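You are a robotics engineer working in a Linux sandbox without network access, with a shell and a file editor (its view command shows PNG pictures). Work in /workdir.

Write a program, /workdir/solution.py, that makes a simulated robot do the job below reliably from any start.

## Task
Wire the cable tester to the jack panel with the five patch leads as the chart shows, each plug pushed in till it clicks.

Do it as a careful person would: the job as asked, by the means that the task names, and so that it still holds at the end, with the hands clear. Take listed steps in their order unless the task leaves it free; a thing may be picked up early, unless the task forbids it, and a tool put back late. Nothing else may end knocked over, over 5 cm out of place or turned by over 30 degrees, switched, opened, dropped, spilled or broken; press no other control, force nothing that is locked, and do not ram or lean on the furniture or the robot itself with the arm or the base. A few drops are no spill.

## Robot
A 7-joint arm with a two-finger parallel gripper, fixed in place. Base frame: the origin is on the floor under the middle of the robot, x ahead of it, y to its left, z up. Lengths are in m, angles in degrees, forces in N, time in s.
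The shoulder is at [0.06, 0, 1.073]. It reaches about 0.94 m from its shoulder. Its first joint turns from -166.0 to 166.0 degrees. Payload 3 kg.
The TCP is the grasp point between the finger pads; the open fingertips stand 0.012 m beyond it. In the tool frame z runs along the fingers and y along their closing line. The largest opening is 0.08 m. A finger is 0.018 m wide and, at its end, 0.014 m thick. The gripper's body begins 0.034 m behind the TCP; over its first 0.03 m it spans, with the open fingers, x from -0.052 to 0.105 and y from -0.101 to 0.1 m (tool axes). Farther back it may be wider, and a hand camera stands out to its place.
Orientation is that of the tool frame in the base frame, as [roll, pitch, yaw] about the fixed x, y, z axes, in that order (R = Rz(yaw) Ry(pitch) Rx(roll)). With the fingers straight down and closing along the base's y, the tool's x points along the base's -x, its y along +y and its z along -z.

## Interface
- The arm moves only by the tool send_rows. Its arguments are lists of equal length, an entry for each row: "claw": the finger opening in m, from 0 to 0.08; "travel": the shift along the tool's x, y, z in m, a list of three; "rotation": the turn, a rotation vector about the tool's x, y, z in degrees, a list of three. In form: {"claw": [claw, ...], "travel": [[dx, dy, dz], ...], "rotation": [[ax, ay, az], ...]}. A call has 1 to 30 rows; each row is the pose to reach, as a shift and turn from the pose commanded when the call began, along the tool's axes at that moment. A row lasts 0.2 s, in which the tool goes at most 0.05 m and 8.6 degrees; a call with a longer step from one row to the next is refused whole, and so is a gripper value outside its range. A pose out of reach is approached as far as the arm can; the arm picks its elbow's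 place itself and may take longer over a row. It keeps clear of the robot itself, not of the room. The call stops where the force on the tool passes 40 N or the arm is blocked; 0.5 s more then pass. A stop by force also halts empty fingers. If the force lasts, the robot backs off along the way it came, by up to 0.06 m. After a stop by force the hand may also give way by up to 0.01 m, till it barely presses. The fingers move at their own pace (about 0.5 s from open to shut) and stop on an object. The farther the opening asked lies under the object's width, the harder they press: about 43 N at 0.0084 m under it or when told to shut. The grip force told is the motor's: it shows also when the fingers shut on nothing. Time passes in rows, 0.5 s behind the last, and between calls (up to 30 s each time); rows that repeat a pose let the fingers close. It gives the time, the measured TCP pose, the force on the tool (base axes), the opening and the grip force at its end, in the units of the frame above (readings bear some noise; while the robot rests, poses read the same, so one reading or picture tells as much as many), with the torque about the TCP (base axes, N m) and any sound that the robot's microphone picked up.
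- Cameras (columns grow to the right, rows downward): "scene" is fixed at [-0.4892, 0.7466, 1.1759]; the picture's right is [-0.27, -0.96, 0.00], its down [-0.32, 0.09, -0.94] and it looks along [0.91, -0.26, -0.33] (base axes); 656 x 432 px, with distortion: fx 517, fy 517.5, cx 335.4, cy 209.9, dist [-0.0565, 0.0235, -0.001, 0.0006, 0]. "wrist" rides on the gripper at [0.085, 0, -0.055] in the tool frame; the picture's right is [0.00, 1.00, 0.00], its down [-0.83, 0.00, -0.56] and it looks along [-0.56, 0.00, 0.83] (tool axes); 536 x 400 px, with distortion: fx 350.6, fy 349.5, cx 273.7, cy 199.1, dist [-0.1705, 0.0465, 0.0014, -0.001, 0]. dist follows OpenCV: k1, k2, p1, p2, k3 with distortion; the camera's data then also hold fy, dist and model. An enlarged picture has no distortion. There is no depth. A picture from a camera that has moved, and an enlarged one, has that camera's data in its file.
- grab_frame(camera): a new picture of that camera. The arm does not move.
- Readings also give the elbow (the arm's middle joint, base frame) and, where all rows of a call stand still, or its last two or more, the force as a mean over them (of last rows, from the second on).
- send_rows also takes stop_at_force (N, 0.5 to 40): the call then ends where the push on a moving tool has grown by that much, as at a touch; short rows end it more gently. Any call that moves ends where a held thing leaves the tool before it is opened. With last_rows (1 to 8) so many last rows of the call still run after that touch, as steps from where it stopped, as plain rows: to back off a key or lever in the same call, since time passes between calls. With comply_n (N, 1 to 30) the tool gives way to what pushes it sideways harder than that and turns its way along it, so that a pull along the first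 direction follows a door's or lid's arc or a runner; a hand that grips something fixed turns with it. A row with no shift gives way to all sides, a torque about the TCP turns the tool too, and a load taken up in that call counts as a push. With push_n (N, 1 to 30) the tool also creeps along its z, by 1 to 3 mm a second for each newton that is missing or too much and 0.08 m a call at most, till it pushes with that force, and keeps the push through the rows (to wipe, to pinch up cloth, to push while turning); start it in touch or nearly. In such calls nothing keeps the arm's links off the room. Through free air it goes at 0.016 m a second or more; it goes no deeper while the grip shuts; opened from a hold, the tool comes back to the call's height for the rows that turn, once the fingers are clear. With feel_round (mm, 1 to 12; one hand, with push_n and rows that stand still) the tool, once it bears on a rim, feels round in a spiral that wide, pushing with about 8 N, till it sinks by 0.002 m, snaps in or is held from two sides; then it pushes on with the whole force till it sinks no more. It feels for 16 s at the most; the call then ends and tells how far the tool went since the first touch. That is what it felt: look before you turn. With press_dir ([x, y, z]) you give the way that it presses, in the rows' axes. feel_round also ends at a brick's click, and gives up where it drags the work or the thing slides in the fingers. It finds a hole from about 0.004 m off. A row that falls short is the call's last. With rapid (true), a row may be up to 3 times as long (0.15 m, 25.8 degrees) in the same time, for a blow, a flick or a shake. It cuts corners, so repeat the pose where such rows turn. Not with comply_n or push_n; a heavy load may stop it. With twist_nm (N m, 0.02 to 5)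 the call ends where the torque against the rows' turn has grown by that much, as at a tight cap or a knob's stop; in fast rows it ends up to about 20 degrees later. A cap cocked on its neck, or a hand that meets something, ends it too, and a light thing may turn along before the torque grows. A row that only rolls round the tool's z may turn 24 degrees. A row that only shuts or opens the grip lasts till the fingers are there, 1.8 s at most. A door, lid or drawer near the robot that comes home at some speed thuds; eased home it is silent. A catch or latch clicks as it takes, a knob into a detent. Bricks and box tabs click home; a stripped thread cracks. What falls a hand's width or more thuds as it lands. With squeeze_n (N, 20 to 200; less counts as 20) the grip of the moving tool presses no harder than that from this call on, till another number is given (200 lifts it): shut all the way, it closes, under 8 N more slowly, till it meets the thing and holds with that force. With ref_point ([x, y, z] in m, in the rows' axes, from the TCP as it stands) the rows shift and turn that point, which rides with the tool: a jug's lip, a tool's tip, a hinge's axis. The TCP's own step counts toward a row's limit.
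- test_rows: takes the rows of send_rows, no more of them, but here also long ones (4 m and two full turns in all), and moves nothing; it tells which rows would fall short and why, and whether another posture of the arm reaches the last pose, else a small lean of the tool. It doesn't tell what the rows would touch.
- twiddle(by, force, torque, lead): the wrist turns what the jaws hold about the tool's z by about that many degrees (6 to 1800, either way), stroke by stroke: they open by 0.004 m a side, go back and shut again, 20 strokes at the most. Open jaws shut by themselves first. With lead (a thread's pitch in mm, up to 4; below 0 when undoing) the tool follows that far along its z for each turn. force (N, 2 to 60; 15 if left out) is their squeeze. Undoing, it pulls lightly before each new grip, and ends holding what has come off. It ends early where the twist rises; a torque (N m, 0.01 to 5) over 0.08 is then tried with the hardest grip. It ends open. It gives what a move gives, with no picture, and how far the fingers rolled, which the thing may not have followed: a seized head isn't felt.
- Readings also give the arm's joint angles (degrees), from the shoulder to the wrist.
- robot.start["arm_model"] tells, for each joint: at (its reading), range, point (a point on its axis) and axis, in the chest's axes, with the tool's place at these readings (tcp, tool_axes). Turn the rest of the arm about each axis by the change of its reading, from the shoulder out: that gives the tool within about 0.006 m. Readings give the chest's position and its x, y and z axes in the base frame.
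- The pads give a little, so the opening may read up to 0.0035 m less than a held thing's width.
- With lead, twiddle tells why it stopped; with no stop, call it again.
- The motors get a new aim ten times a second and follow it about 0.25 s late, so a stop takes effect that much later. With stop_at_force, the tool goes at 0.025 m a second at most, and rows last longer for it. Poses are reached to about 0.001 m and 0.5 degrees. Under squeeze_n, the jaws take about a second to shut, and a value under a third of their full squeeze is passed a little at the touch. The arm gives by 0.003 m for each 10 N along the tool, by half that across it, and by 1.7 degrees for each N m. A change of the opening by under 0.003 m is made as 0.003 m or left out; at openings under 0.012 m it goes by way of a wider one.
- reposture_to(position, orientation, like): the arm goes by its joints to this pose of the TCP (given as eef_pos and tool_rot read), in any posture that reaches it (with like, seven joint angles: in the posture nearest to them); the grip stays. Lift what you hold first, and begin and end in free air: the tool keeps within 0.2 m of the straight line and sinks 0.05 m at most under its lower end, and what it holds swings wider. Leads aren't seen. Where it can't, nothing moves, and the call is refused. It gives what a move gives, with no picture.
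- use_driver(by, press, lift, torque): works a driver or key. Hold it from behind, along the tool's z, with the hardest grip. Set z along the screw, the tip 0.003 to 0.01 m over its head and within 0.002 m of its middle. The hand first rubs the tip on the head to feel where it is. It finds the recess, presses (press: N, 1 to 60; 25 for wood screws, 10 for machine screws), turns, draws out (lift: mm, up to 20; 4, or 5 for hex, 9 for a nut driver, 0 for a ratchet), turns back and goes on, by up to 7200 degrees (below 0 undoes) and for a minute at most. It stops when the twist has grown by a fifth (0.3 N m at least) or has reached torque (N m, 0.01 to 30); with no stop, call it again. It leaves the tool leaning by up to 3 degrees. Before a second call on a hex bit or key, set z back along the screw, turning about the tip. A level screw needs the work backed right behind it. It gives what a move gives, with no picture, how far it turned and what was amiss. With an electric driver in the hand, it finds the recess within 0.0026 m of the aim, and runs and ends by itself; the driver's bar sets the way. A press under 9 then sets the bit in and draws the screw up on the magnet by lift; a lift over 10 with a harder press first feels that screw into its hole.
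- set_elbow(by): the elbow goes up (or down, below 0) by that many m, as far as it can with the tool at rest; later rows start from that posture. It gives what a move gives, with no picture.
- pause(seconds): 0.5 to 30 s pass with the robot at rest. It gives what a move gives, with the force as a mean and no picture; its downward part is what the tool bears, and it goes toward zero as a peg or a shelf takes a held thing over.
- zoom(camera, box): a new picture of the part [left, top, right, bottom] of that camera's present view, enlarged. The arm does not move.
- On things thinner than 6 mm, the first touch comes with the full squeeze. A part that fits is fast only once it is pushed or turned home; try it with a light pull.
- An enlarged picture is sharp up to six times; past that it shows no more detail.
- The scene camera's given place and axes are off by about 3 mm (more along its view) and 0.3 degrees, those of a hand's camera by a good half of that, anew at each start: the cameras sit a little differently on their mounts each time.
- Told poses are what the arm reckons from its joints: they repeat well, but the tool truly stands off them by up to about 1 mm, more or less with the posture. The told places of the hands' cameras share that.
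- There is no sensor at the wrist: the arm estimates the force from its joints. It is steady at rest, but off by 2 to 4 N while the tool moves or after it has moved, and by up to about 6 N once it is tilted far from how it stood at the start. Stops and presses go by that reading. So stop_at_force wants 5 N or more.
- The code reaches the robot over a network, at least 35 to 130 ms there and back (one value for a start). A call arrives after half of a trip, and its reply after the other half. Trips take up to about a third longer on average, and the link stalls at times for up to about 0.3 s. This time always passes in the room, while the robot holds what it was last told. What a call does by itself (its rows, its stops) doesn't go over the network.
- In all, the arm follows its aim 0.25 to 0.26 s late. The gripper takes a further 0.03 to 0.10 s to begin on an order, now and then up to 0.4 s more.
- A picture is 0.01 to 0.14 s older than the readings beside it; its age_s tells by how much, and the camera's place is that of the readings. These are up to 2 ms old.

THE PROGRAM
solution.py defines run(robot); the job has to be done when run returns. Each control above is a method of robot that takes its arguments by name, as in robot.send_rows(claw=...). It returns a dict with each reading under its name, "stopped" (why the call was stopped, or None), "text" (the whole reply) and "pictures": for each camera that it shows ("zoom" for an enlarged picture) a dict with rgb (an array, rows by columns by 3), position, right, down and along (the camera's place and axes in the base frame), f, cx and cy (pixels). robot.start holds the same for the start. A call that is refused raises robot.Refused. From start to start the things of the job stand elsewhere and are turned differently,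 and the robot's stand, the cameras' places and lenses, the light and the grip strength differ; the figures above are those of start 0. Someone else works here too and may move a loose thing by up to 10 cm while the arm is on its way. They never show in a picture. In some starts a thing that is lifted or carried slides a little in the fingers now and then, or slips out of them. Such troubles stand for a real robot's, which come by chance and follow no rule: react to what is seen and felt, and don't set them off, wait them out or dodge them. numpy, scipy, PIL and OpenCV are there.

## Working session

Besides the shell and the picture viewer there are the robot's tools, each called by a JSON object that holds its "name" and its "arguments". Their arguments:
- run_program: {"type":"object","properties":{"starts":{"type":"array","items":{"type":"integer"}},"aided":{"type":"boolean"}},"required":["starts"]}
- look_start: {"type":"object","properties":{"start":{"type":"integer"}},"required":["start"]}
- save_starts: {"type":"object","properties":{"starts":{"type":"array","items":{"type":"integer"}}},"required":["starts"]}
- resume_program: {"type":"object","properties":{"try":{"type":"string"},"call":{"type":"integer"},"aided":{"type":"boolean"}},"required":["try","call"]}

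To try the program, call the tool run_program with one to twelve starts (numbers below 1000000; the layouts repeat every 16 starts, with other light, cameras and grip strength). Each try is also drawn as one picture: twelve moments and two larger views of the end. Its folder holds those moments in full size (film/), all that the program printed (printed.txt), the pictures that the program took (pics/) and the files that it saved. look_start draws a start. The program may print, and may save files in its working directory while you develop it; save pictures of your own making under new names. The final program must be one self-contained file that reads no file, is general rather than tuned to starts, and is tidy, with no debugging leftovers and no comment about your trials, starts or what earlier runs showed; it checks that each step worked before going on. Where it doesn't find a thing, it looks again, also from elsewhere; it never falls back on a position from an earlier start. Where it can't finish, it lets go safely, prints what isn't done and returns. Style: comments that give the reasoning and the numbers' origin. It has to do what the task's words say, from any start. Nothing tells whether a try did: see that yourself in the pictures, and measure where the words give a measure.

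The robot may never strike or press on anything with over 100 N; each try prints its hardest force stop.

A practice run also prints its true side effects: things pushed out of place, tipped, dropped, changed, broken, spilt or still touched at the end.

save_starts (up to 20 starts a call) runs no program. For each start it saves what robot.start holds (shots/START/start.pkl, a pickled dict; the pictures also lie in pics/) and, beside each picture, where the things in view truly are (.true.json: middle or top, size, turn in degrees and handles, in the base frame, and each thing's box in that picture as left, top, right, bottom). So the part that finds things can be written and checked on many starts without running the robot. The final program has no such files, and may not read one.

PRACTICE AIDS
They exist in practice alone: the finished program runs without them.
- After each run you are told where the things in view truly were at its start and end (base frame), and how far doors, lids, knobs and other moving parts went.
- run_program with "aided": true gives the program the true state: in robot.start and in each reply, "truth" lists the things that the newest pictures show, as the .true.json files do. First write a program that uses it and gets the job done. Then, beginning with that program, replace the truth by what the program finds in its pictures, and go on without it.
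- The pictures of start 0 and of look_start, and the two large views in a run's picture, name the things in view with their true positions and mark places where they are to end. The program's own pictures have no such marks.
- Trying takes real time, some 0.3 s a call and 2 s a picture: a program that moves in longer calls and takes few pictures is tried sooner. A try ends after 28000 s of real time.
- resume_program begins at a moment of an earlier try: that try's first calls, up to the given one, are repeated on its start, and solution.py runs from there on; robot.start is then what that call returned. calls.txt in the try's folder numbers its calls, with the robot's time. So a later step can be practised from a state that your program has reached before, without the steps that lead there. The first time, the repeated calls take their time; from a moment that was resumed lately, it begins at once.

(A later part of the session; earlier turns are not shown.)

```bash
cd /workdir && cat dev/p8_job.py dev/dbg.py dev/common.py mk.sh
```

```text
# ----------------------------------------------------------------- the job

TRAVEL_Z = 0.93   # TCP height at which the hand, leaning or not, clears both boxes
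ROUNDS = 40       # ten plugs, and ample to spare for shifting and second tries


class Job:
    def __init__(self, robot):
        self.robot, self.arm = robot, Arm(robot)
        self.bench = None
        self.calibrated = False
        self.held = None                       # the plug in the fingers
        self.rise = 0.0                        # how much higher than planned it was gripped
        self.setbacks = collections.Counter()  # what has been tried in vain, to try otherwise

    # Finding the boxes and the chart.

    def look_from(self, pose):
        self.arm.claw = OPEN  # keeps the fingers at the picture's sides
        self.arm.travel(pose.pulled_in(0.33, 0.72))
        self.arm.unwind()
        self.calibrated = self.calibrated or self.arm.calibrate()
        return self.arm.look()

    def tester_views(self):
        """Pictures toward the tester: where the fixed camera shows it, else all round."""
        def glimpses():
            yield tester_glimpse(View(self.robot.start["pictures"]["scene"]))
            for bearing in (0, 45, 90, -45, -90):
                ground = SHOULDER * (1, 1, 0) + 0.55 * level(bearing) + BENCH_Z * UP
                yield tester_glimpse(self.look_from(camera_pose(ground, bearing, 0.5)))

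        for place in glimpses():
            for aside in (0, -20, 20) if place is not None else ():
                yield self.look_from(camera_pose(place, bearing_of(place) + aside, 0.38))

    def find_tester(self):
        tester = Box("tester", 5, 0.101, 0.10, 0.062)
        for view in self.tester_views():
            place = tester_glimpse(view)
            if place is not None and place_tester(tester, view, place) > 0.5:
                tester.search(view, grid(span(0.01, 0.002), span(0.012, 0.0015), [0.0]), span(5, 1), 1.0)
                if np.median(tester.fit(view)) > 0.4:
                    return tester
        raise Trouble("the tester was not found")

    def find_panel(self, tester):
        """The panel stands in line with the tester, on its right."""
        panel = Box("panel", 6, 0.113, 0.05, 0.049)
        for y, distance in ((-0.2, 0.36), (-0.3, 0.36), (-0.25, 0.42)):
            view = self.look_from(camera_pose(tester.point(y=y), tester.heading, distance))
            panel.origin, panel.heading = tester.point(y=-0.3), tester.heading
            panel.search(view, grid(span(0.03, 0.002), span(0.09, 0.0015), [0.0]), span(6, 2), 1.0)
            # One jack astray, five bezels would still fit; so the worst one decides.
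            if panel.fit(view).min() > 0.3:
                return panel
        raise Trouble("the jack panel was not found")

    def find_chart(self, tester):
        """The chart stands behind the boxes."""
        for y, height in itertools.product((-0.12, -0.04, -0.2), (0.11, 0.14)):
            chart = read_chart(self.look_from(
                camera_pose(tester.point(0.28, y, height), tester.heading, 0.42, 22)))
            if chart:
                return chart
        raise Trouble("the chart could not be read")

    def measure(self, box):
        """Fit the jacks from close by, as a plug has only a millimetre or two of play."""
        for aside in (0.0, 0.02, -0.02):
            pose = Pose(box.point(-0.085, aside, 0.085), box.heading, 15).unwound()
            self.arm.travel(pose.at_height(0.97))
            self.arm.move(pose)
            met = box.fit(self.arm.look())
            self.arm.move(pose.at_height(0.97))
            if np.median(met) > 0.7:
                return
        raise Trouble(f"the jacks of the {box.name} could not be made out")

    def get_bearings(self):
        tester = self.find_tester()
        panel = self.find_panel(tester)
        chart = self.find_chart(tester)
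        for box in (tester, panel):
            self.measure(box)
        self.bench = Bench(tester, panel, chart)

    # Looking for the leads.

    def sight_from(self, pose):
        view = self.look_from(pose)
        return self.bench.sight(view, self.arm.pose, self.arm.width)

    def survey(self):
        """Look over the whole bench; from further places too if a plug is missing."""
        bench, sights = self.bench, []
        for places in (((-0.05, 0.3), (-0.05, -0.11), (-0.05, -0.5)),
                       ((-0.12, -0.3), (-0.12, 0.1)), ((0.1, 0.3), (0.1, -0.56))):
            targets = [bench.tester.point(x, y, -JACK_HEIGHT) for x, y in places]
            if bearing_of(self.arm.pose.position) < bearing_of(np.mean(targets, 0)):
                targets.sort(key=bearing_of)
            else:
                targets.sort(key=bearing_of, reverse=True)
            sights += [self.sight_from(camera_pose(t, bearing_of(t), 0.42, -5)) for t in targets]
            bench.take_in(sights)
            if len(bench.plugs) + len(bench.seated) == 2 * len(NAMES):
                return

    def look_closely(self, plug, heading):
        """The plug as it lies now, seen from just above."""
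        arm, bench = self.arm, self.bench
        outward = bearing_of(plug.middle)
        poses = [camera_pose(plug.middle, h, distance, tilt) for h, distance, tilt in
                 ((heading, 0.22, -8), (outward, 0.24, -5), (outward, 0.27, 12))]
        pose = next((p for p in poses if bench.hand_fits(p, OPEN, 0.015)), None)
        if pose is None:
            return plug
        arm.travel(pose.at_height(max(pose.position[2], TRAVEL_Z)))
        arm.move(pose)
        sight = bench.sight(arm.look(), arm.pose, arm.width)
        seen = sight.plug_near(plug.colour, plug.middle)
        if seen is None or np.linalg.norm(seen.middle - plug.middle) > 0.012:
            raise Trouble(f"the {NAMES[plug.colour]} plug is not where it was")
        seen.colour = plug.colour
        bench.plan = Plan(bench.tester, bench.sights + [sight])
        return seen

    # Handling a plug.

    def take(self, pinch):
        """Come down from above, feel for the bench, and close the fingers."""
        arm, pose, name = self.arm, pinch.pose, NAMES[pinch.plug.colour]
        above = pose.at_height(TRAVEL_Z).pulled_in(0.0, 0.75)
        arm.claw = pinch.claw
        arm.move(arm.pose.at_height(max(arm.pose.position[2], TRAVEL_Z)))
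        arm.travel(above)
        if not (arm.can_reach(pose.shifted(0.08 * UP), pose)
                and arm.move(pose.shifted(0.08 * UP), pose.shifted(0.025 * UP))):
            raise Trouble(f"the {name} plug is out of reach")
        arm.settle(pose.shifted(0.025 * UP), 0.001)
        touched = not arm.move(pose.shifted(0.004 * UP), stop_at_force=8)
        if not touched:
            arm.move(pose.shifted(-0.008 * UP), step=0.002, stop_at_force=6)
        floor = arm.pose.position[2]
        if floor > pose.position[2] + 0.002:
            raise Trouble(f"a finger came down on something beside the {name} plug")
        arm.move(pose.at_height(floor + 0.002))
        arm.set_claw(0.0)
        if not (0.001 < arm.width < 0.007 if pinch.on_cord else 0.011 < arm.width < 0.016):
            raise Trouble(f"the fingers missed the {name} plug")
        self.held, self.rise = pinch.plug, arm.pose.position[2] - pose.position[2]

    def carry(self, *way):
        """Falling short of a way point does no harm; losing the plug or meeting something does."""
        arm, width = self.arm, self.arm.width
        arm.move(*way, step=0.025, turn=6.0)
        if arm.width < width / 2:
            name, self.held = NAMES[self.held.colour], None
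            raise Trouble(f"the {name} plug slipped out of the fingers")
        if arm.reply["stopped"]:
            raise Trouble(f"the arm was stopped: {arm.reply['stopped']}")

    def let_go(self, claw):
        """Open and draw back along the fingers, then rise."""
        arm = self.arm
        arm.set_claw(claw)
        self.held = None
        back = arm.pose.shifted(-0.03 * arm.axes[:, 2])
        arm.move(back, back.at_height(max(back.position[2], TRAVEL_Z)))

    def set_down(self, pose):
        """Lower what is held to the pose at which it would be gripped, and let go."""
        self.carry(pose.shifted(0.02 * UP))
        self.arm.move(pose.shifted(0.002 * UP), step=0.004, stop_at_force=6)
        self.let_go(self.arm.width + 0.012)

    def shift(self, plug):
        """Move a plug that lies badly to where it can be taken for wiring."""
        found = self.bench.shifting(plug)
        if found:
            found = self.bench.shifting(self.look_closely(plug, found[0].pose.heading))
        if not found:
            raise Trouble(f"the {NAMES[plug.colour]} plug cannot be gripped where it lies")
        pinch, shift = found
        self.take(pinch)
        self.carry(self.arm.pose.shifted(0.025 * UP))
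        self.set_down(pinch.pose.shifted(shift))

    def take_for_wiring(self, plug):
        """True with the plug in the fingers, False if it has only been moved to a better place."""
        pinch = self.bench.wiring_pinch(plug)
        if pinch:
            plug = self.look_closely(plug, pinch.pose.heading)
            pinch = self.bench.wiring_pinch(plug)
        if pinch is None:
            self.shift(plug)
            return False
        self.take(pinch)
        return True

    def lay(self, laying):
        """Lift the lead till it hangs free and lay it down along the boxes."""
        arm, bench = self.arm, self.bench
        low = arm.pose.at_height(BENCH_Z + 0.11)
        upright = Pose(low.position, low.heading)
        self.carry(low, upright.at_height(BENCH_Z + 0.21).pulled_in(0.34, 0.72),
                   upright.at_height(BENCH_Z + HANG_HEIGHT + 0.01).pulled_in(0.36, 0.58))
        hanging, *down = [bench.holding(*place) for place in laying.way()]
        self.carry(*round_the_base(arm.pose, hanging))
        self.robot.pause(seconds=2)  # the swinging dies down
        self.carry(*down)

    def plug_in(self, box, side):
        """Push the held plug into its jack of this box till it clicks."""
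        arm, bench, colour = self.arm, self.bench, self.held.colour
        ahead = level(box.heading)
        home = WIRING_GRIP.pose(bench.seat(colour, box), box.heading).unwound().shifted(self.rise * UP)
        # The nose is 13.5 mm long; 10 mm more allow for a plug that slid forward in the fingers.
        ready = home.shifted(-(NOSE_END - BODY[0] + 0.01) * ahead)
        self.carry(ready.shifted(-0.006 * ahead))
        for force, spiral in ((25, 4), (30, 8)):
            self.carry(ready)
            arm.settle(ready)
            if arm.push(ahead, force, spiral):
                bench.seated[colour, box] = side
                self.let_go(0.024)
                return
        self.carry(ready.shifted(-0.006 * ahead))
        raise Trouble(f"the {NAMES[colour]} plug did not click into the {box.name}")

    def unplug(self, colour, box):
        """Take a plug out of its jack again."""
        arm, bench = self.arm, self.bench
        pose = WIRING_GRIP.pose(bench.seat(colour, box), box.heading).unwound().shifted(0.001 * UP)
        back = pose.shifted(-0.03 * pose.axes[:, 2])
        arm.claw = 0.024
        arm.travel(back.at_height(TRAVEL_Z))
        arm.move(back)
        if not arm.move(pose, stop_at_force=8):
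            raise Trouble(f"the {NAMES[colour]} plug in the {box.name} could not be gripped")
        arm.set_claw(0.0)
        self.held, self.rise = Plug(colour, bench.seat(colour, box), box.heading), 0.001
        arm.move(pose.shifted(-0.03 * level(box.heading)), step=0.004)
        del bench.seated[colour, box]

    # The order of the work.

    def cheapest(self, choices):
        """Of (cost, colour, laying, ...) the one that is best after what has failed already."""
        key = lambda colour, laying: (colour, laying.box, laying.side)
        best = min(choices, default=None,
                   key=lambda c: c[0] + 3 * self.setbacks[key(*c[1:3])] + self.setbacks[c[1]])
        if best is None:
            raise Trouble("no lead is in sight that could be taken")
        return best

    def begin_lead(self):
        _, colour, laying, plug = self.cheapest(
            (cost, plug.colour, laying, plug) for cost, plug, laying in self.bench.openings())
        self.setbacks[colour, laying.box, laying.side] += 0.3
        if self.take_for_wiring(plug):
            self.first_end(laying)

    def first_end(self, laying):
        colour = self.held.colour
        self.setbacks[colour, laying.box, laying.side] += 1
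        self.setbacks[colour, "free end"] = 0
        self.lay(laying)
        self.plug_in(laying.box, laying.side)

    def finish_lead(self, colour):
        """Wire the free end; if it is not to be had, take the other out and lay the lead anew."""
        arm, bench = self.arm, self.bench
        first, = bench.ends_in(colour)
        side = bench.seated[colour, first]
        self.setbacks[colour, "free end"] += 1
        if not bench.loose(colour) or self.setbacks[colour, "free end"] > 3:
            _, _, laying = self.cheapest((cost, colour, laying)
                                         for cost, laying in bench.layings(colour, side))
            self.unplug(colour, first)
            self.first_end(laying)
        elif self.take_for_wiring(bench.loose(colour)[0]):
            box = bench.panel if first is bench.tester else bench.tester
            start, end = bench.tester.local(arm.pose.position)[1], bench.jack_y(colour, box)
            # High enough to pass over the plugs that are in already.
            self.carry(arm.pose.at_height(BENCH_Z + 0.12), bench.holding(-0.06, (start + end) / 2, 0.13, 0),
                       bench.holding(-0.05, end, 0.11, 0))
            self.plug_in(box, -side)

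    def clear_hand(self):
        """Put down whatever is still held, at the nearest free place, and lift the hand clear."""
        arm, bench = self.arm, self.bench
        if self.held is None:
            self.let_go(max(arm.claw, arm.width + 0.012))
            return
        colour, room = self.held.colour, bench.plan.room(self.held.colour)
        here = arm.pose.position
        spots = [Plug(colour, bench.tester.point(x, y, BODY[2] - JACK_HEIGHT), bench.tester.heading)
                 for x, y in grid([-0.1, -0.12], np.arange(-0.6, 0.4, 0.02))]
        spots.sort(key=lambda plug: np.linalg.norm(plug.middle - here))
        spot = next((plug for plug in spots if bench.free_place(plug, room)), spots[0])
        pose = WIRING_GRIP.pose(spot.middle, spot.heading).unwound()
        try:
            self.carry(arm.pose.at_height(max(here[2], BENCH_Z + 0.11)), pose.shifted(0.1 * UP))
            self.set_down(pose)
        except Trouble:
            self.let_go(0.024)

    def missing(self):
        return [(colour, box) for colour in NAMES for box in self.bench.boxes
                if (colour, box) not in self.bench.seated]

    def wire_all(self):
        for _ in range(ROUNDS):
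            self.survey()
            if not self.missing():
                return
            begun = [colour for colour in NAMES if len(self.bench.ends_in(colour)) == 1]
            try:
                self.finish_lead(begun[0]) if begun else self.begin_lead()
            except (Trouble, self.robot.Refused) as trouble:
                print(f"Trying again, as {trouble}.")
                self.clear_hand()


def run(robot):
    job = Job(robot)
    try:
        job.get_bearings()
    except Trouble as trouble:
        print(f"Nothing is wired, as {trouble}.")
        return
    job.wire_all()
    for colour, box in job.missing():
        print(f"Not done: the {NAMES[colour]} lead is not in the {box.name}.")
    if not job.missing():
        print("All five leads are wired as the chart shows.")


# ================= practice add-on (not part of the final program)
import pickle, time
T0=time.process_time()
DBG=dict(n=0,truth=[],t0=time.time())
def _mm(B,p): return np.round(B.tester.local(np.array(p))*1000).astype(int).tolist()
def _keep(tag,job,v):
    DBG['n']+=1;arm=job.arm;B=job.bench
    pickle.dump(dict(rgb=v.rgb,position=v.origin,right=v.axes[0],down=v.axes[1],along=v.axes[2],f=v.focal[0],fy=v.focal[1],cx=v.centre[0],cy=v.centre[1],dist=v.dist,tcp=arm.pose.position,axes=arm.axes,width=arm.width,truth=DBG['truth'],
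        T=B and (B.tester.origin,B.tester.heading),P=B and (B.panel.origin,B.panel.heading),seated=B and {(c,b.name):s for (c,b),s in B.seated.items()}),open(f"{DBG['n']:03d}_{tag}.pkl",'wb'))
def _look(self):
    r=self.robot.grab_frame(camera='wrist');DBG['truth']=r.get('truth',[])
    v=View(r['pictures']['wrist'],self.axes@self.camera_shift);_keep('L',DBG['job'],v);return v
Arm.look=_look
def _true(colour,near):
    ts=[t for t in DBG['truth'] if t['name']==NAMES[colour]+' patch plug']
    return min(ts,key=lambda t:np.linalg.norm(t['centre']-near),default=None)
def _wrap(cls,name,before=None,after=None):
    f=getattr(cls,name)
    def g(self,*a,**k):
        if before: before(self,*a)
        r=f(self,*a,**k)
        if after: after(self,r,*a)
        return r
    setattr(cls,name,g)
def _log(*a):
    open('log.txt','a').write(f"[{DBG['job'].arm.reply['t']:.0f}s #{DBG['n']} c{DBG['calls']}] "+' '.join(str(x) for x in a)+'\n')
DBG['calls']=0
class _Spy:
    def __init__(s,r): s.r=r
    def __getattr__(s,n):
        v=getattr(s.r,n)
        if n in ('start','Refused'): return v
        def g(**k):
            DBG['calls']+=1
            try: r=v(**k)
            except s.r.Refused as e: _log('REFUSED',n,e);raise
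            if n=='reposture_to': DBG['rep']=DBG.get('rep',0)+1
            if r.get('stopped') and n!='test_rows':
                key=__import__('re').sub(r'[0-9.]+','#',r['stopped'])
                DBG.setdefault('why',collections.Counter())[key[:90]]+=1
                if not ('stop_at_force' in k or 'push_n' in k) or 'passed' in key or 'block' in key or DBG['why'][key[:90]]==1: _log('STOPPED',n,[x for x in k if x not in ('claw','travel','rotation')],r['stopped'][:130],r['wrist_force'],r['eef_pos'])
            if 'heard' in r['text'] and 'snap' not in r['text']: _log('HEARD',[l for l in r['text'].split('\n') if 'heard' in l])
            return r
        return g
_init=Job.__init__
def _i(self,robot): DBG['job']=self;_init(self,_Spy(robot))
Job.__init__=_i
def _sv(j,r):
    B=j.bench;_log('survey',len(B.sights),'seated',''.join(NAMES[c][0]+b.name[0].upper()+' ' for c,b in B.seated),'|',' '.join(f"{NAMES[p.colour][0]}{_mm(B,p.middle)[:2]}h{wrap(p.heading-B.tester.heading):.0f}" for p in sorted(B.plugs,key=lambda p:p.colour)).replace(', ',','))
_wrap(Job,'survey',after=_sv)
def _lc(j,r,plug,h):
    t=_true(plug.colour,plug.middle)
    _log(' close',NAMES[plug.colour],'sc',round(r.score,2),'moved',np.round((r.middle-plug.middle)@plug.axes*1000,1)[:2],*(['err',np.round((r.middle-t['centre'])@r.axes*1000+(1,0,0),1),round(wrap(r.heading-t['yaw']-90)),'size',t['size'],'tilt',t['tilt'],t['foot_top_z']] if t else []))
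_wrap(Job,'look_closely',after=_lc)
_wrap(Job,'take',before=lambda j,p:_log(' take',NAMES[p.plug.colour],p.grip.facing,p.grip.lean,'skew',p.skew,'cord'*p.on_cord,'twist',round(p.pose.twist)),after=lambda j,r,p:_log('  w',j.arm.width,'F',j.arm.reply['grasp_force'],'rise',round(j.rise*1000,1)))
_wrap(Job,'lay',before=lambda j,l:_log(' lay',l.box.name,l.side,l.chord))
_wrap(Job,'set_down',before=lambda j,p:_log(' set down',_mm(j.bench,p.position)))
_wrap(Job,'unplug',before=lambda j,c,b:_log(' UNPLUG',NAMES[c],b.name))
def _pre(arm,d,f,s):
    j=DBG['job']
    if 'truth' in j.robot.start:
        arm.look();want=arm.pose.position-(turned(heading_of(d))@GRIP_AT)-j.rise*UP
        t=_true(j.held.colour,want)
        if t: _log('  in hand',np.round((t['centre']-want)@turned(heading_of(d))*1000-(1,0,0),1),'tilt',t['tilt'],'yaw',round(wrap(t['yaw']+90-heading_of(d))),'w',arm.width)
    DBG['p0']=arm.pose.position
def _post(arm,r,d,f,s):
    _log('  push',f,s,r,np.round((arm.pose.position-DBG['p0'])@turned(heading_of(d))*1000,1),np.round(arm.reply['joint angles']).astype(int).tolist(),'' if r else arm.reply['text'].replace('\n','; ')[:500])
_wrap(Arm,'push',_pre,_post)
def _mv(arm,r,*way):
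    if not r and not arm.reply['stopped']: _log('  short',np.round((way[-1].position-arm.pose.position)*1000),round(way[-1].heading-arm.pose.heading),np.round(arm.reply['joint angles']).astype(int).tolist())
_wrap(Arm,'move',after=_mv)
_print=print
def print(*a): _log('PRINT',*a);_print(*a)
_run=run
def run(robot):
    try: _run(robot)
    finally: _log('end; real',round(time.time()-DBG['t0']),'cpu',round(time.process_time()-T0),'repostures',DBG.get('rep'),dict(DBG.get('why',{})))
import sys,pickle,glob,time,os;sys.path.insert(0,'/workdir/dev')
from lib import *
np.set_printoptions(linewidth=200,suppress=True,precision=3)
RUNS=sorted(glob.glob('/workdir/runs/009*')+glob.glob('/workdir/runs/01[01]*'),key=lambda r:int(r.split('start')[1])%16)
CH={WHITE:(2,0),YELLOW:(0,1),RED:(1,4),BLUE:(3,5),GREY:(4,2)}
def pose_of(d):
    h,ro,dip=Rotation.from_matrix(d['axes']@np.diag([-1.,1,-1])).as_euler('ZXY',degrees=True);return Pose(d['tcp'],h,-dip,ro)
def boxes(t,p):
    T=Box('tester',5,.101,.1,.062);T.origin,T.heading=t;P=Box('panel',6,.113,.05,.049);P.origin,P.heading=p;return T,P
def first(L):
    r=RUNS[L];a,b=[pickle.load(open(r+f'/{n}.pkl','rb')) for n in ('L3','L4')]
    B=Bench(*boxes((a['origin'],a['heading']),(b['origin'],b['heading'])),CH)
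    ds=[pickle.load(open(r+f'/{o}.pkl','rb')) for o in ('O0','O1','O2')]
    B.sights=[B.sight(View(d),pose_of(d),0.08) for d in ds];return B
def load(run,ns):
    ds=[pickle.load(open(glob.glob(f'/workdir/runs/{run}/{n:03d}_L.pkl')[0],'rb')) for n in ns]
    B=Bench(*boxes(ds[0]['T'],ds[0]['P']),CH)
    B.seated={(c,B.tester if b=='tester' else B.panel):s for (c,b),s in ds[-1]['seated'].items()}
    return B,[B.sight(View(d),pose_of(d),d['width']) for d in ds],ds
PAL=np.array([(0,0,0),(20,90,60),(90,60,90),(255,0,0),(255,255,0),(0,80,255),(255,255,255),(140,140,140)],np.uint8)
#!/bin/sh
# ./mk.sh [extra dev files...] : solution.py = p1..p8 + extras
cd /workdir; cat dev/p[1-9]_*.py > dev/lib.py; cat dev/lib.py > solution.py
for f in "$@"; do cat dev/$f.py >> solution.py; done
python -m py_compile solution.py
```

```bash
cd /workdir && cat dev/p3_boxes.py dev/p4_plan.py dev/p5_see.py
```

```text
# ---------------------------------------------------- tester and jack panel

BENCH_Z = 0.74       # the bench's height; the touch at each grip makes up for a misfit
JACK_HEIGHT = 0.044  # of the jacks' middles over the bench
JACK_PITCH = 0.036


class Box:
    """The tester or the panel. Its origin is amid the row of jacks, on the
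    front of their bezels; x goes into the box and y to the left. The sizes
    were measured in rectified pictures."""

    def __init__(self, name, jacks, half_width, depth, top):
        self.name, self.half_width, self.depth, self.top = name, half_width, depth, top
        self.offsets = (np.arange(jacks)[::-1] - (jacks - 1) / 2) * JACK_PITCH
        self.origin, self.heading = None, None
        edges = []
        for y in self.offsets:
            # A bezel is a bright ring, 21.1 x 19.7 mm outside and 15.9 x 14.6 inside.
            for a, b, bright in ((0.01055, 0.00985, -1), (0.00793, 0.00728, 1)):
                for k in (-1, 1):
                    edges += [((0, y + k * a, -0.8 * b), (0, y + k * a, 0.8 * b), (0, k * bright, 0)),
                              ((0, y - 0.8 * a, k * b), (0, y + 0.8 * a, k * b), (0, 0, k * bright))]
        self.bezels = Outline(edges, 0.003)

    @property
    def axes(self):
        return turned(self.heading)

    def point(self, x=0.0, y=0.0, z=0.0):
        return self.origin + self.axes @ (x, y, z)

    def local(self, points):
        return (points - self.origin) @ self.axes

    def jack(self, index):
        return self.point(y=self.offsets[index])

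    def blocks(self):
        """The case and the strip by which it is screwed down, as (origin, axes, low, high)."""
        w, d = self.half_width + 0.002, self.depth
        return [(self.origin, self.axes, np.array(low), np.array(high)) for low, high in (
            ((0.0, -w, -JACK_HEIGHT), (d, w, self.top)),
            ((d / 2 - 0.016, -w - 0.018, -JACK_HEIGHT), (d / 2 + 0.016, w + 0.018, -0.04)))]

    def search(self, view, offsets, turns, width):
        """Go to the best of these shifts (own axes) and turns; gives its score."""
        origins = self.origin + offsets @ self.axes.T
        scores = np.array([edge_scores(view, self.bezels, origins, turned(self.heading + t), width)
                           for t in turns])
        t, k = np.unravel_index(scores.argmax(), scores.shape)
        self.origin, self.heading = origins[k], self.heading + turns[t]
        return scores.max()

    def fit(self, view):
        """Settle on the bezels in a picture; gives the share met of each jack's edges."""
        self.search(view, grid(span(0.004, 0.001), span(0.003, 0.001), span(0.003, 0.001)),
                    span(2, 1), 1.0)
        found, met = fit_outline(view, self.bezels, lambda q: (q[:3], turned(q[3])),
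                                 np.r_[self.origin, self.heading], [0.003] * 3 + [2.0], (2, 1.5, 1.5))
        self.origin, self.heading = found[:3], found[3]
        return met.reshape(len(self.offsets), -1).mean(1)


def orange_in(view):
    hue, saturation, value = cv2.split(cv2.cvtColor(view.colour / 255, cv2.COLOR_RGB2HSV))
    return (hue > 10) & (hue < 37) & (saturation > 0.6) & (value > 0.2)


def tester_glimpse(view):
    """The middle of the largest orange thing on the bench within reach, or None."""
    mask = cv2.morphologyEx(orange_in(view).astype(np.uint8), cv2.MORPH_OPEN, np.ones((5, 5)))
    count, _, stats, middles = cv2.connectedComponentsWithStats(mask)
    for k in 1 + np.argsort(-stats[1:, cv2.CC_STAT_AREA]):
        if stats[k, cv2.CC_STAT_AREA] > 300 and view.ray(middles[k])[2] < 0:
            place = view.at_height(middles[k], BENCH_Z + 0.07)
            if np.hypot(*(place - SHOULDER)[:2]) < 0.95:
                return place
    return None


def place_tester(tester, view, rough):
    """A first pose for the tester, from its orange top and front."""
    w, d, top = tester.half_width, tester.depth, tester.top
    orange = np.vstack([grid([0.008, d - 0.008], span(w - 0.008, 0.023), [top]),
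                        grid([0.0], span(w - 0.008, 0.023), [-0.035])])
    other = np.vstack([grid([d + 0.008], span(w, 0.025), [top]),
                       grid([0.03, 0.06, 0.09], [-w - 0.012, w + 0.012], [top]),
                       grid([0.0], span(w - 0.01, 0.0225), [-0.008, 0.026, -JACK_HEIGHT - 0.01])])
    layer = cv2.GaussianBlur(orange_in(view).astype(np.float32), (0, 0), 2.5)
    facing = heading_of(rough - SHOULDER)
    best = -np.inf
    for heading in facing + span(75, 3):
        axes = turned(heading)
        origins = (rough * (1, 1, 0) + grid(span(0.06, 0.005), span(0.06, 0.005), [0.0])
                   + (BENCH_Z + JACK_HEIGHT) * UP - axes[:, 0] * d / 2)
        shown = lambda points: view.sample(
            layer, view.project(origins[:, None] + points @ axes.T)).mean(1)
        scores = shown(orange) - shown(other)
        if scores.max() > best:
            best, tester.origin, tester.heading = scores.max(), origins[scores.argmax()], heading
    return best


# ------------------------------------------------------ plugs and the hand

# A plug's own axes start amid its body; x runs toward the nose. Sizes were
# measured in close pictures.
BODY = np.array([0.013, 0.007, 0.0065])  # half length, half width, half height
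NOSE_END, BOOT_END = 0.0265, -0.0245
GRIP_AT = np.array([-0.007, 0.0, 0.0095])  # the TCP; leaves the body's front free


class Plug:
    def __init__(self, colour, middle, heading, score=1.0):
        self.colour, self.middle = colour, np.array(middle, float)
        self.heading, self.score = float(heading), score
        self.shine = 0.0  # its brightness against the mat

    @property
    def axes(self):
        return turned(self.heading)


class Grip:
    """A way to hold a plug by its sides. The hand leans toward the cord, with
    its camera over the cord (facing 0) or over the nose (facing 180)."""

    def __init__(self, facing, lean):
        self.facing, self.lean = facing, lean

    def pose(self, middle, heading, pitch=0.0):
        tilt = self.lean + pitch
        return Pose(middle + turned(heading, pitch) @ GRIP_AT, heading + self.facing,
                    -tilt if self.facing else tilt)


def block(low, high, step=0.012):
    """Points that fill a block."""
    return grid(*[np.linspace(a, b, int(np.ceil((b - a) / step)) + 1) for a, b in zip(low, high)])


# The hand above its fingers, in tool axes: body, the block at its back, camera
# with stalk, and the wrist's flange.
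HAND = np.vstack([block((-0.022, -0.103, -0.05), (0.022, 0.103, -0.034)),
                  block((-0.031, -0.103, -0.11), (0.031, 0.103, -0.055), 0.02),
                  block((-0.052, -0.018, -0.082), (-0.028, 0.018, -0.0445)),
                  block((0.03, -0.012, -0.1), (0.073, 0.012, -0.075)),
                  grid([0.073], span(0.024, 0.012), [-0.0625]),
                  grid([0.095], span(0.024, 0.012), [-0.0485]),
                  grid([0.108], span(0.024, 0.012), [-0.0685]),
                  block((-0.06, -0.06, -0.22), (0.06, 0.06, -0.115), 0.03)])


def finger_points(claw):
    one = np.vstack([block((-0.009, claw / 2, -0.005), (0.009, claw / 2 + 0.0145, 0.0125), 0.006),
                     block((-0.011, claw / 2, -0.034), (0.011, claw / 2 + 0.026, -0.016))])
    return np.vstack([one, one * (1, -1, 1)])


def gap_to(points, origin, axes, low, high):
    """The least distance from the points to a block with its own axes."""
    local = (points - origin) @ axes
    return np.linalg.norm(np.maximum(np.maximum(low - local, local - high), 0), axis=1).min()


def room_for(pose, claw, blocks):
    """How near the hand would come to the blocks; the bench counts for all but the fingers."""
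    hand = pose.position + HAND @ pose.axes.T
    fingers = pose.position + finger_points(claw) @ pose.axes.T
    return min([hand[:, 2].min() - BENCH_Z]
               + [gap_to(np.vstack([hand, fingers]), *b) for b in blocks])


# ---------------------------------------------------- leads in the pictures

UNSEEN, MAT, OTHER, RED, YELLOW, BLUE, WHITE, GREY = range(8)
NAMES = {RED: "red", YELLOW: "yellow", BLUE: "blue", WHITE: "white", GREY: "grey"}
# In the green channel a grey plug is 1.35 to 1.55 times as bright as the mat
# round it, whatever the light, and a white one about twice.
WHITE_OVER_MAT = 1.65


def classify(colour):
    """A label for each pixel, and its brightness against the mat nearby."""
    hue, saturation, value = cv2.split(cv2.cvtColor(colour / 255, cv2.COLOR_RGB2HSV))
    labels = np.full(hue.shape, OTHER, np.uint8)
    lit = value > 0.08
    labels[lit & (hue > 120) & (hue < 188) & (saturation > 0.36)] = MAT
    labels[lit & (np.abs(wrap(hue)) < 16) & (saturation > 0.4)] = RED
    labels[lit & (hue > 33) & (hue < 75) & (saturation > 0.42)] = YELLOW
    labels[lit & (hue > 197) & (hue < 245) & (saturation > 0.42)] = BLUE
    mat = cv2.erode((labels == MAT).astype(np.float32), np.ones((3, 3)))
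    # The floor is green too, but far darker than the mat.
    green = colour[..., 1]
    mat *= green > 0.6 * np.percentile(green[mat > 0], 75) if mat.any() else 0
    nearby = lambda layer: cv2.blur(cv2.blur(layer, (41, 41)), (41, 41)) + 1e-6
    ratio = green * nearby(mat) / nearby(mat * green + 1e-3)
    ratio[green > 245] = 2.0  # only white outshines the camera's range
    pale = (labels == OTHER) & (saturation <= 0.4) & (ratio > 0.7)
    labels[pale] = np.where(cv2.dilate(ratio, np.ones((3, 3))) > WHITE_OVER_MAT, WHITE, GREY)[pale]
    return labels, ratio


def alike(labels, colour):
    """Where labels have this colour. White and grey count as one, as single
    pixels do not tell them apart."""
    return labels >= WHITE if colour >= WHITE else labels == colour


def cover(layer, pixels, value):
    """Paint the convex hull of the pixels."""
    hull = cv2.convexHull(np.round(16 * np.clip(pixels, -2000, 2000)).astype(np.int32))
    cv2.fillConvexPoly(layer, hull, value, shift=4)


def tube(x, radius):
    turns = np.linspace(0, 2 * np.pi, 8, endpoint=False)
    return np.c_[np.full(8, x), radius * np.cos(turns), radius * np.sin(turns)]


# The convex parts of a plug: body (its edges are rounded), boot, the first of the cord.
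PLASTIC = [grid([-0.0127, 0.0127], [-0.0067, 0.0067], [-0.006, 0.006]),
           np.vstack([tube(-0.013, 0.005), tube(BOOT_END, 0.003)]),
           np.vstack([tube(BOOT_END, 0.002), tube(BOOT_END - 0.006, 0.002)])]
NOSE = grid([0.013, NOSE_END], [-0.0058, 0.0058], [-0.004, 0.004])
CELL = 0.00075  # m to a cell of the patches in which plugs are matched
STENCIL = 48    # cells from a stencil's middle to its rim
LEAST_SCORE = 0.6  # a clear plug gives 0.8 to 0.9, a shapeless blot about 0.5


def stencil(heading, slope, pale):
    """Weights that give 1 for a plug's colour on its silhouette and not round it.

    The silhouette is cast, along a line of sight with this slope, on the level
    of the plug's axis. The nose is a mirror, so for a pale plug it says nothing.
    """
    def cast(parts):
        layer = np.zeros((2 * STENCIL + 1,) * 2, np.uint8)
        for part in parts:
            points = part @ turned(heading).T
            cover(layer, (points[:, :2] - slope * points[:, 2:]) / CELL + STENCIL, 1)
        return layer

    plastic, whole = cast(PLASTIC), cast(PLASTIC + [NOSE])
    cord = cast([np.vstack([tube(BOOT_END, 0.002), tube(BOOT_END - 0.012, 0.0035)])])
    round_it = cv2.dilate(whole, cv2.getStructuringElement(cv2.MORPH_ELLIPSE, (11, 11)))
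    round_it[((whole if pale else plastic) | cord) > 0] = 0
    return np.float32(plastic / plastic.sum() - round_it / round_it.sum())


class Sight:
    """A picture of the bench with a label for each pixel. `hulls` are the sets
    of points whose insides hide the bench: the boxes and the fingers."""

    def __init__(self, view, hulls):
        self.view = view
        self.all_labels, self.ratio = classify(view.colour)
        self.labels = self.all_labels.copy()
        self.mat_level = np.percentile(view.colour[..., 1] * (self.labels == MAT), 80)
        for points in hulls:
            cover(self.labels, view.project(points), UNSEEN)

    def labels_at(self, points, off_the_bench=False):
        pixels = self.view.project(points)
        column, row = np.moveaxis(np.clip(pixels + 0.5, 0, self.view.size - 1).astype(int), -1, 0)
        labels = self.all_labels if off_the_bench else self.labels
        return np.where(self.view.shows(pixels, 0), labels[row, column], UNSEEN)

    def slope_to(self, point):
        ray = point - self.view.origin
        return ray[:2] / ray[2]

    def layer(self, colour):
        return np.float32(alike(self.labels, colour))

    def match(self, colour, near, headings, reach):
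        """The plug that fits best within `reach` of a point."""
        cells = int(reach / CELL) + STENCIL
        patch = near + grid(*[np.arange(-cells, cells + 1) * CELL] * 2, [0.0])[:, (1, 0, 2)]
        shown = self.view.sample(self.layer(colour), self.view.project(patch))
        shown = shown.reshape(2 * cells + 1, -1)
        scores = np.array([cv2.matchTemplate(shown, stencil(h, self.slope_to(near), colour >= WHITE),
                                             cv2.TM_CCORR) for h in headings])
        k, row, column = np.unravel_index(scores.argmax(), scores.shape)
        shift = (np.array([column, row]) - cells + STENCIL) * CELL
        return Plug(colour, near + np.r_[shift, 0.0], headings[k], scores.max())

    def thick_spots(self, colour):
        """Places on the bench where the colour is far thicker than a cord."""
        view, spots = self.view, []
        thick = cv2.distanceTransform(np.uint8(self.layer(colour)), cv2.DIST_L2, 5)
        peaks = np.argwhere((thick > 2) & (thick == cv2.dilate(thick, np.ones((5, 5)))))
        for row, column in sorted(peaks, key=lambda p: -thick[tuple(p)]):
            place = view.at_height((column, row), BENCH_Z + BODY[2])
            radius = thick[row, column] * (place - view.origin) @ view.axes[2] / view.focal[0]
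            if 0.0045 < radius < 0.016 and all(np.linalg.norm(place - s) > 0.012 for s in spots):
                spots.append(place)
        return spots

    def cord_behind(self, plug):
        """How much of the first 2 cm of cord shows behind a plug, from 0 to 1."""
        fan = grid(np.arange(-0.03, -0.051, -0.004), span(0.4, 0.025), [0.0])
        fan[:, 1] *= fan[:, 0] + 0.015
        shown = self.view.sample(self.layer(plug.colour),
                                 self.view.project(plug.middle + fan @ plug.axes.T))
        return shown.reshape(6, -1).max(1).mean()

    def plug_near(self, colour, place):
        """The plug at a thick spot, or None."""
        rough = self.match(colour, place, np.arange(0, 360, 15.0), 0.016)
        if rough.score < LEAST_SCORE - 0.1:
            return None
        # A pale plug's nose looks much like its boot; the cord tells them apart.
        plug = max((self.match(colour, rough.middle, rough.heading + turn + span(12, 2), 0.005)
                    for turn in (0, 180)), key=lambda p: p.score + 0.2 * self.cord_behind(p))
        # Half a plug may fit the wrong way round, so all of it has to show.
        ends = plug.middle + grid([-0.032, 0.0, 0.032], [-0.005, 0.005], [0.0]) @ plug.axes.T
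        if plug.score < LEAST_SCORE or (self.labels_at(ends) == UNSEEN).any():
            return None
        top = plug.middle + grid(span(0.008, 0.002), span(0.003, 0.0015), [0.005]) @ plug.axes.T
        plug.shine = float(np.median(self.view.sample(self.ratio, self.view.project(top))))
        if colour >= WHITE:
            plug.colour = WHITE if plug.shine > WHITE_OVER_MAT else GREY
        return plug

    def plugs(self, wanted):
        """The plugs in this picture at places for which `wanted` holds."""
        found = [self.plug_near(colour, place) for colour in (RED, YELLOW, BLUE, WHITE)
                 for place in self.thick_spots(colour) if wanted(place)]
        return [plug for plug in found if plug]


class Plan:
    """The bench from above, in the tester's axes, out of several sights."""

    STEP = 0.002

    def __init__(self, tester, sights):
        self.tester = tester
        xs, ys = np.arange(-0.3, 0.3, self.STEP), np.arange(-0.85, 0.65, self.STEP)
        self.corner = np.array([xs[0], ys[0]])
        points = tester.origin + grid(xs, ys, [0.003 - JACK_HEIGHT]) @ tester.axes.T
        labels, best = np.zeros(len(points), np.uint8), np.full(len(points), np.inf)
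        for sight in sights:
            shown = sight.labels_at(points)
            away = np.linalg.norm(points - sight.view.origin, axis=1)
            take = (shown != UNSEEN) & (away < best)
            labels[take], best[take] = shown[take], away[take]
        self.labels = labels.reshape(len(xs), len(ys))

        def mat_between(values, strip, low, high):
            # The mat ends at the rim: 1 cm, so more than a cord, with hardly any of it.
            share = (strip == MAT).sum(1) / np.maximum((strip != UNSEEN).sum(1), 1)
            rim = values[ndimage.binary_opening(share < 0.2, np.ones(5))]
            return (rim[rim < low].max(initial=values[0]), rim[rim > high].min(initial=values[-1]))

        self.front = mat_between(xs, self.labels[:, np.abs(ys + 0.12) < 0.4], -0.08, 0.0)[0]
        self.ends = mat_between(ys, self.labels[(xs > self.front) & (xs < 0.1)].T, -0.42, 0.16)
        # The rim is as pale as a lead, and a few cells by themselves are a speck.
        leads = (self.labels >= RED) & ((self.labels < WHITE) | (
            self.inside(points).reshape(self.labels.shape) > 0.008))
        parts, _ = ndimage.label(leads, np.ones((3, 3)))
        self.leads = self.labels * (leads & (np.bincount(parts.ravel())[parts] > 12))

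    def inside(self, points):
        """How far points lie inside the mat's front and ends."""
        x, y, _ = np.moveaxis(self.tester.local(points), -1, 0)
        return np.minimum(x - self.front, np.minimum(y - self.ends[0], self.ends[1] - y))

    def at(self, layer, points):
        cells = np.round((self.tester.local(points)[..., :2] - self.corner) / self.STEP).astype(int)
        return layer[tuple(np.moveaxis(np.clip(cells, 0, np.array(layer.shape) - 1), -1, 0))]

    def room(self, own):
        """For each cell, how far it is to a lead other than the one of this colour."""
        others = (self.leads > 0) & ~ndimage.binary_dilation(self.leads == own, iterations=2)
        return ndimage.distance_transform_edt(~others) * self.STEP


def distinct(plugs):
    """The best of each plug's sightings, best first."""
    kept = []
    for plug in sorted(plugs, key=lambda p: -p.score):
        if all(np.linalg.norm(plug.middle - k.middle) > 0.012 for k in kept):
            kept.append(plug)
    return kept
```

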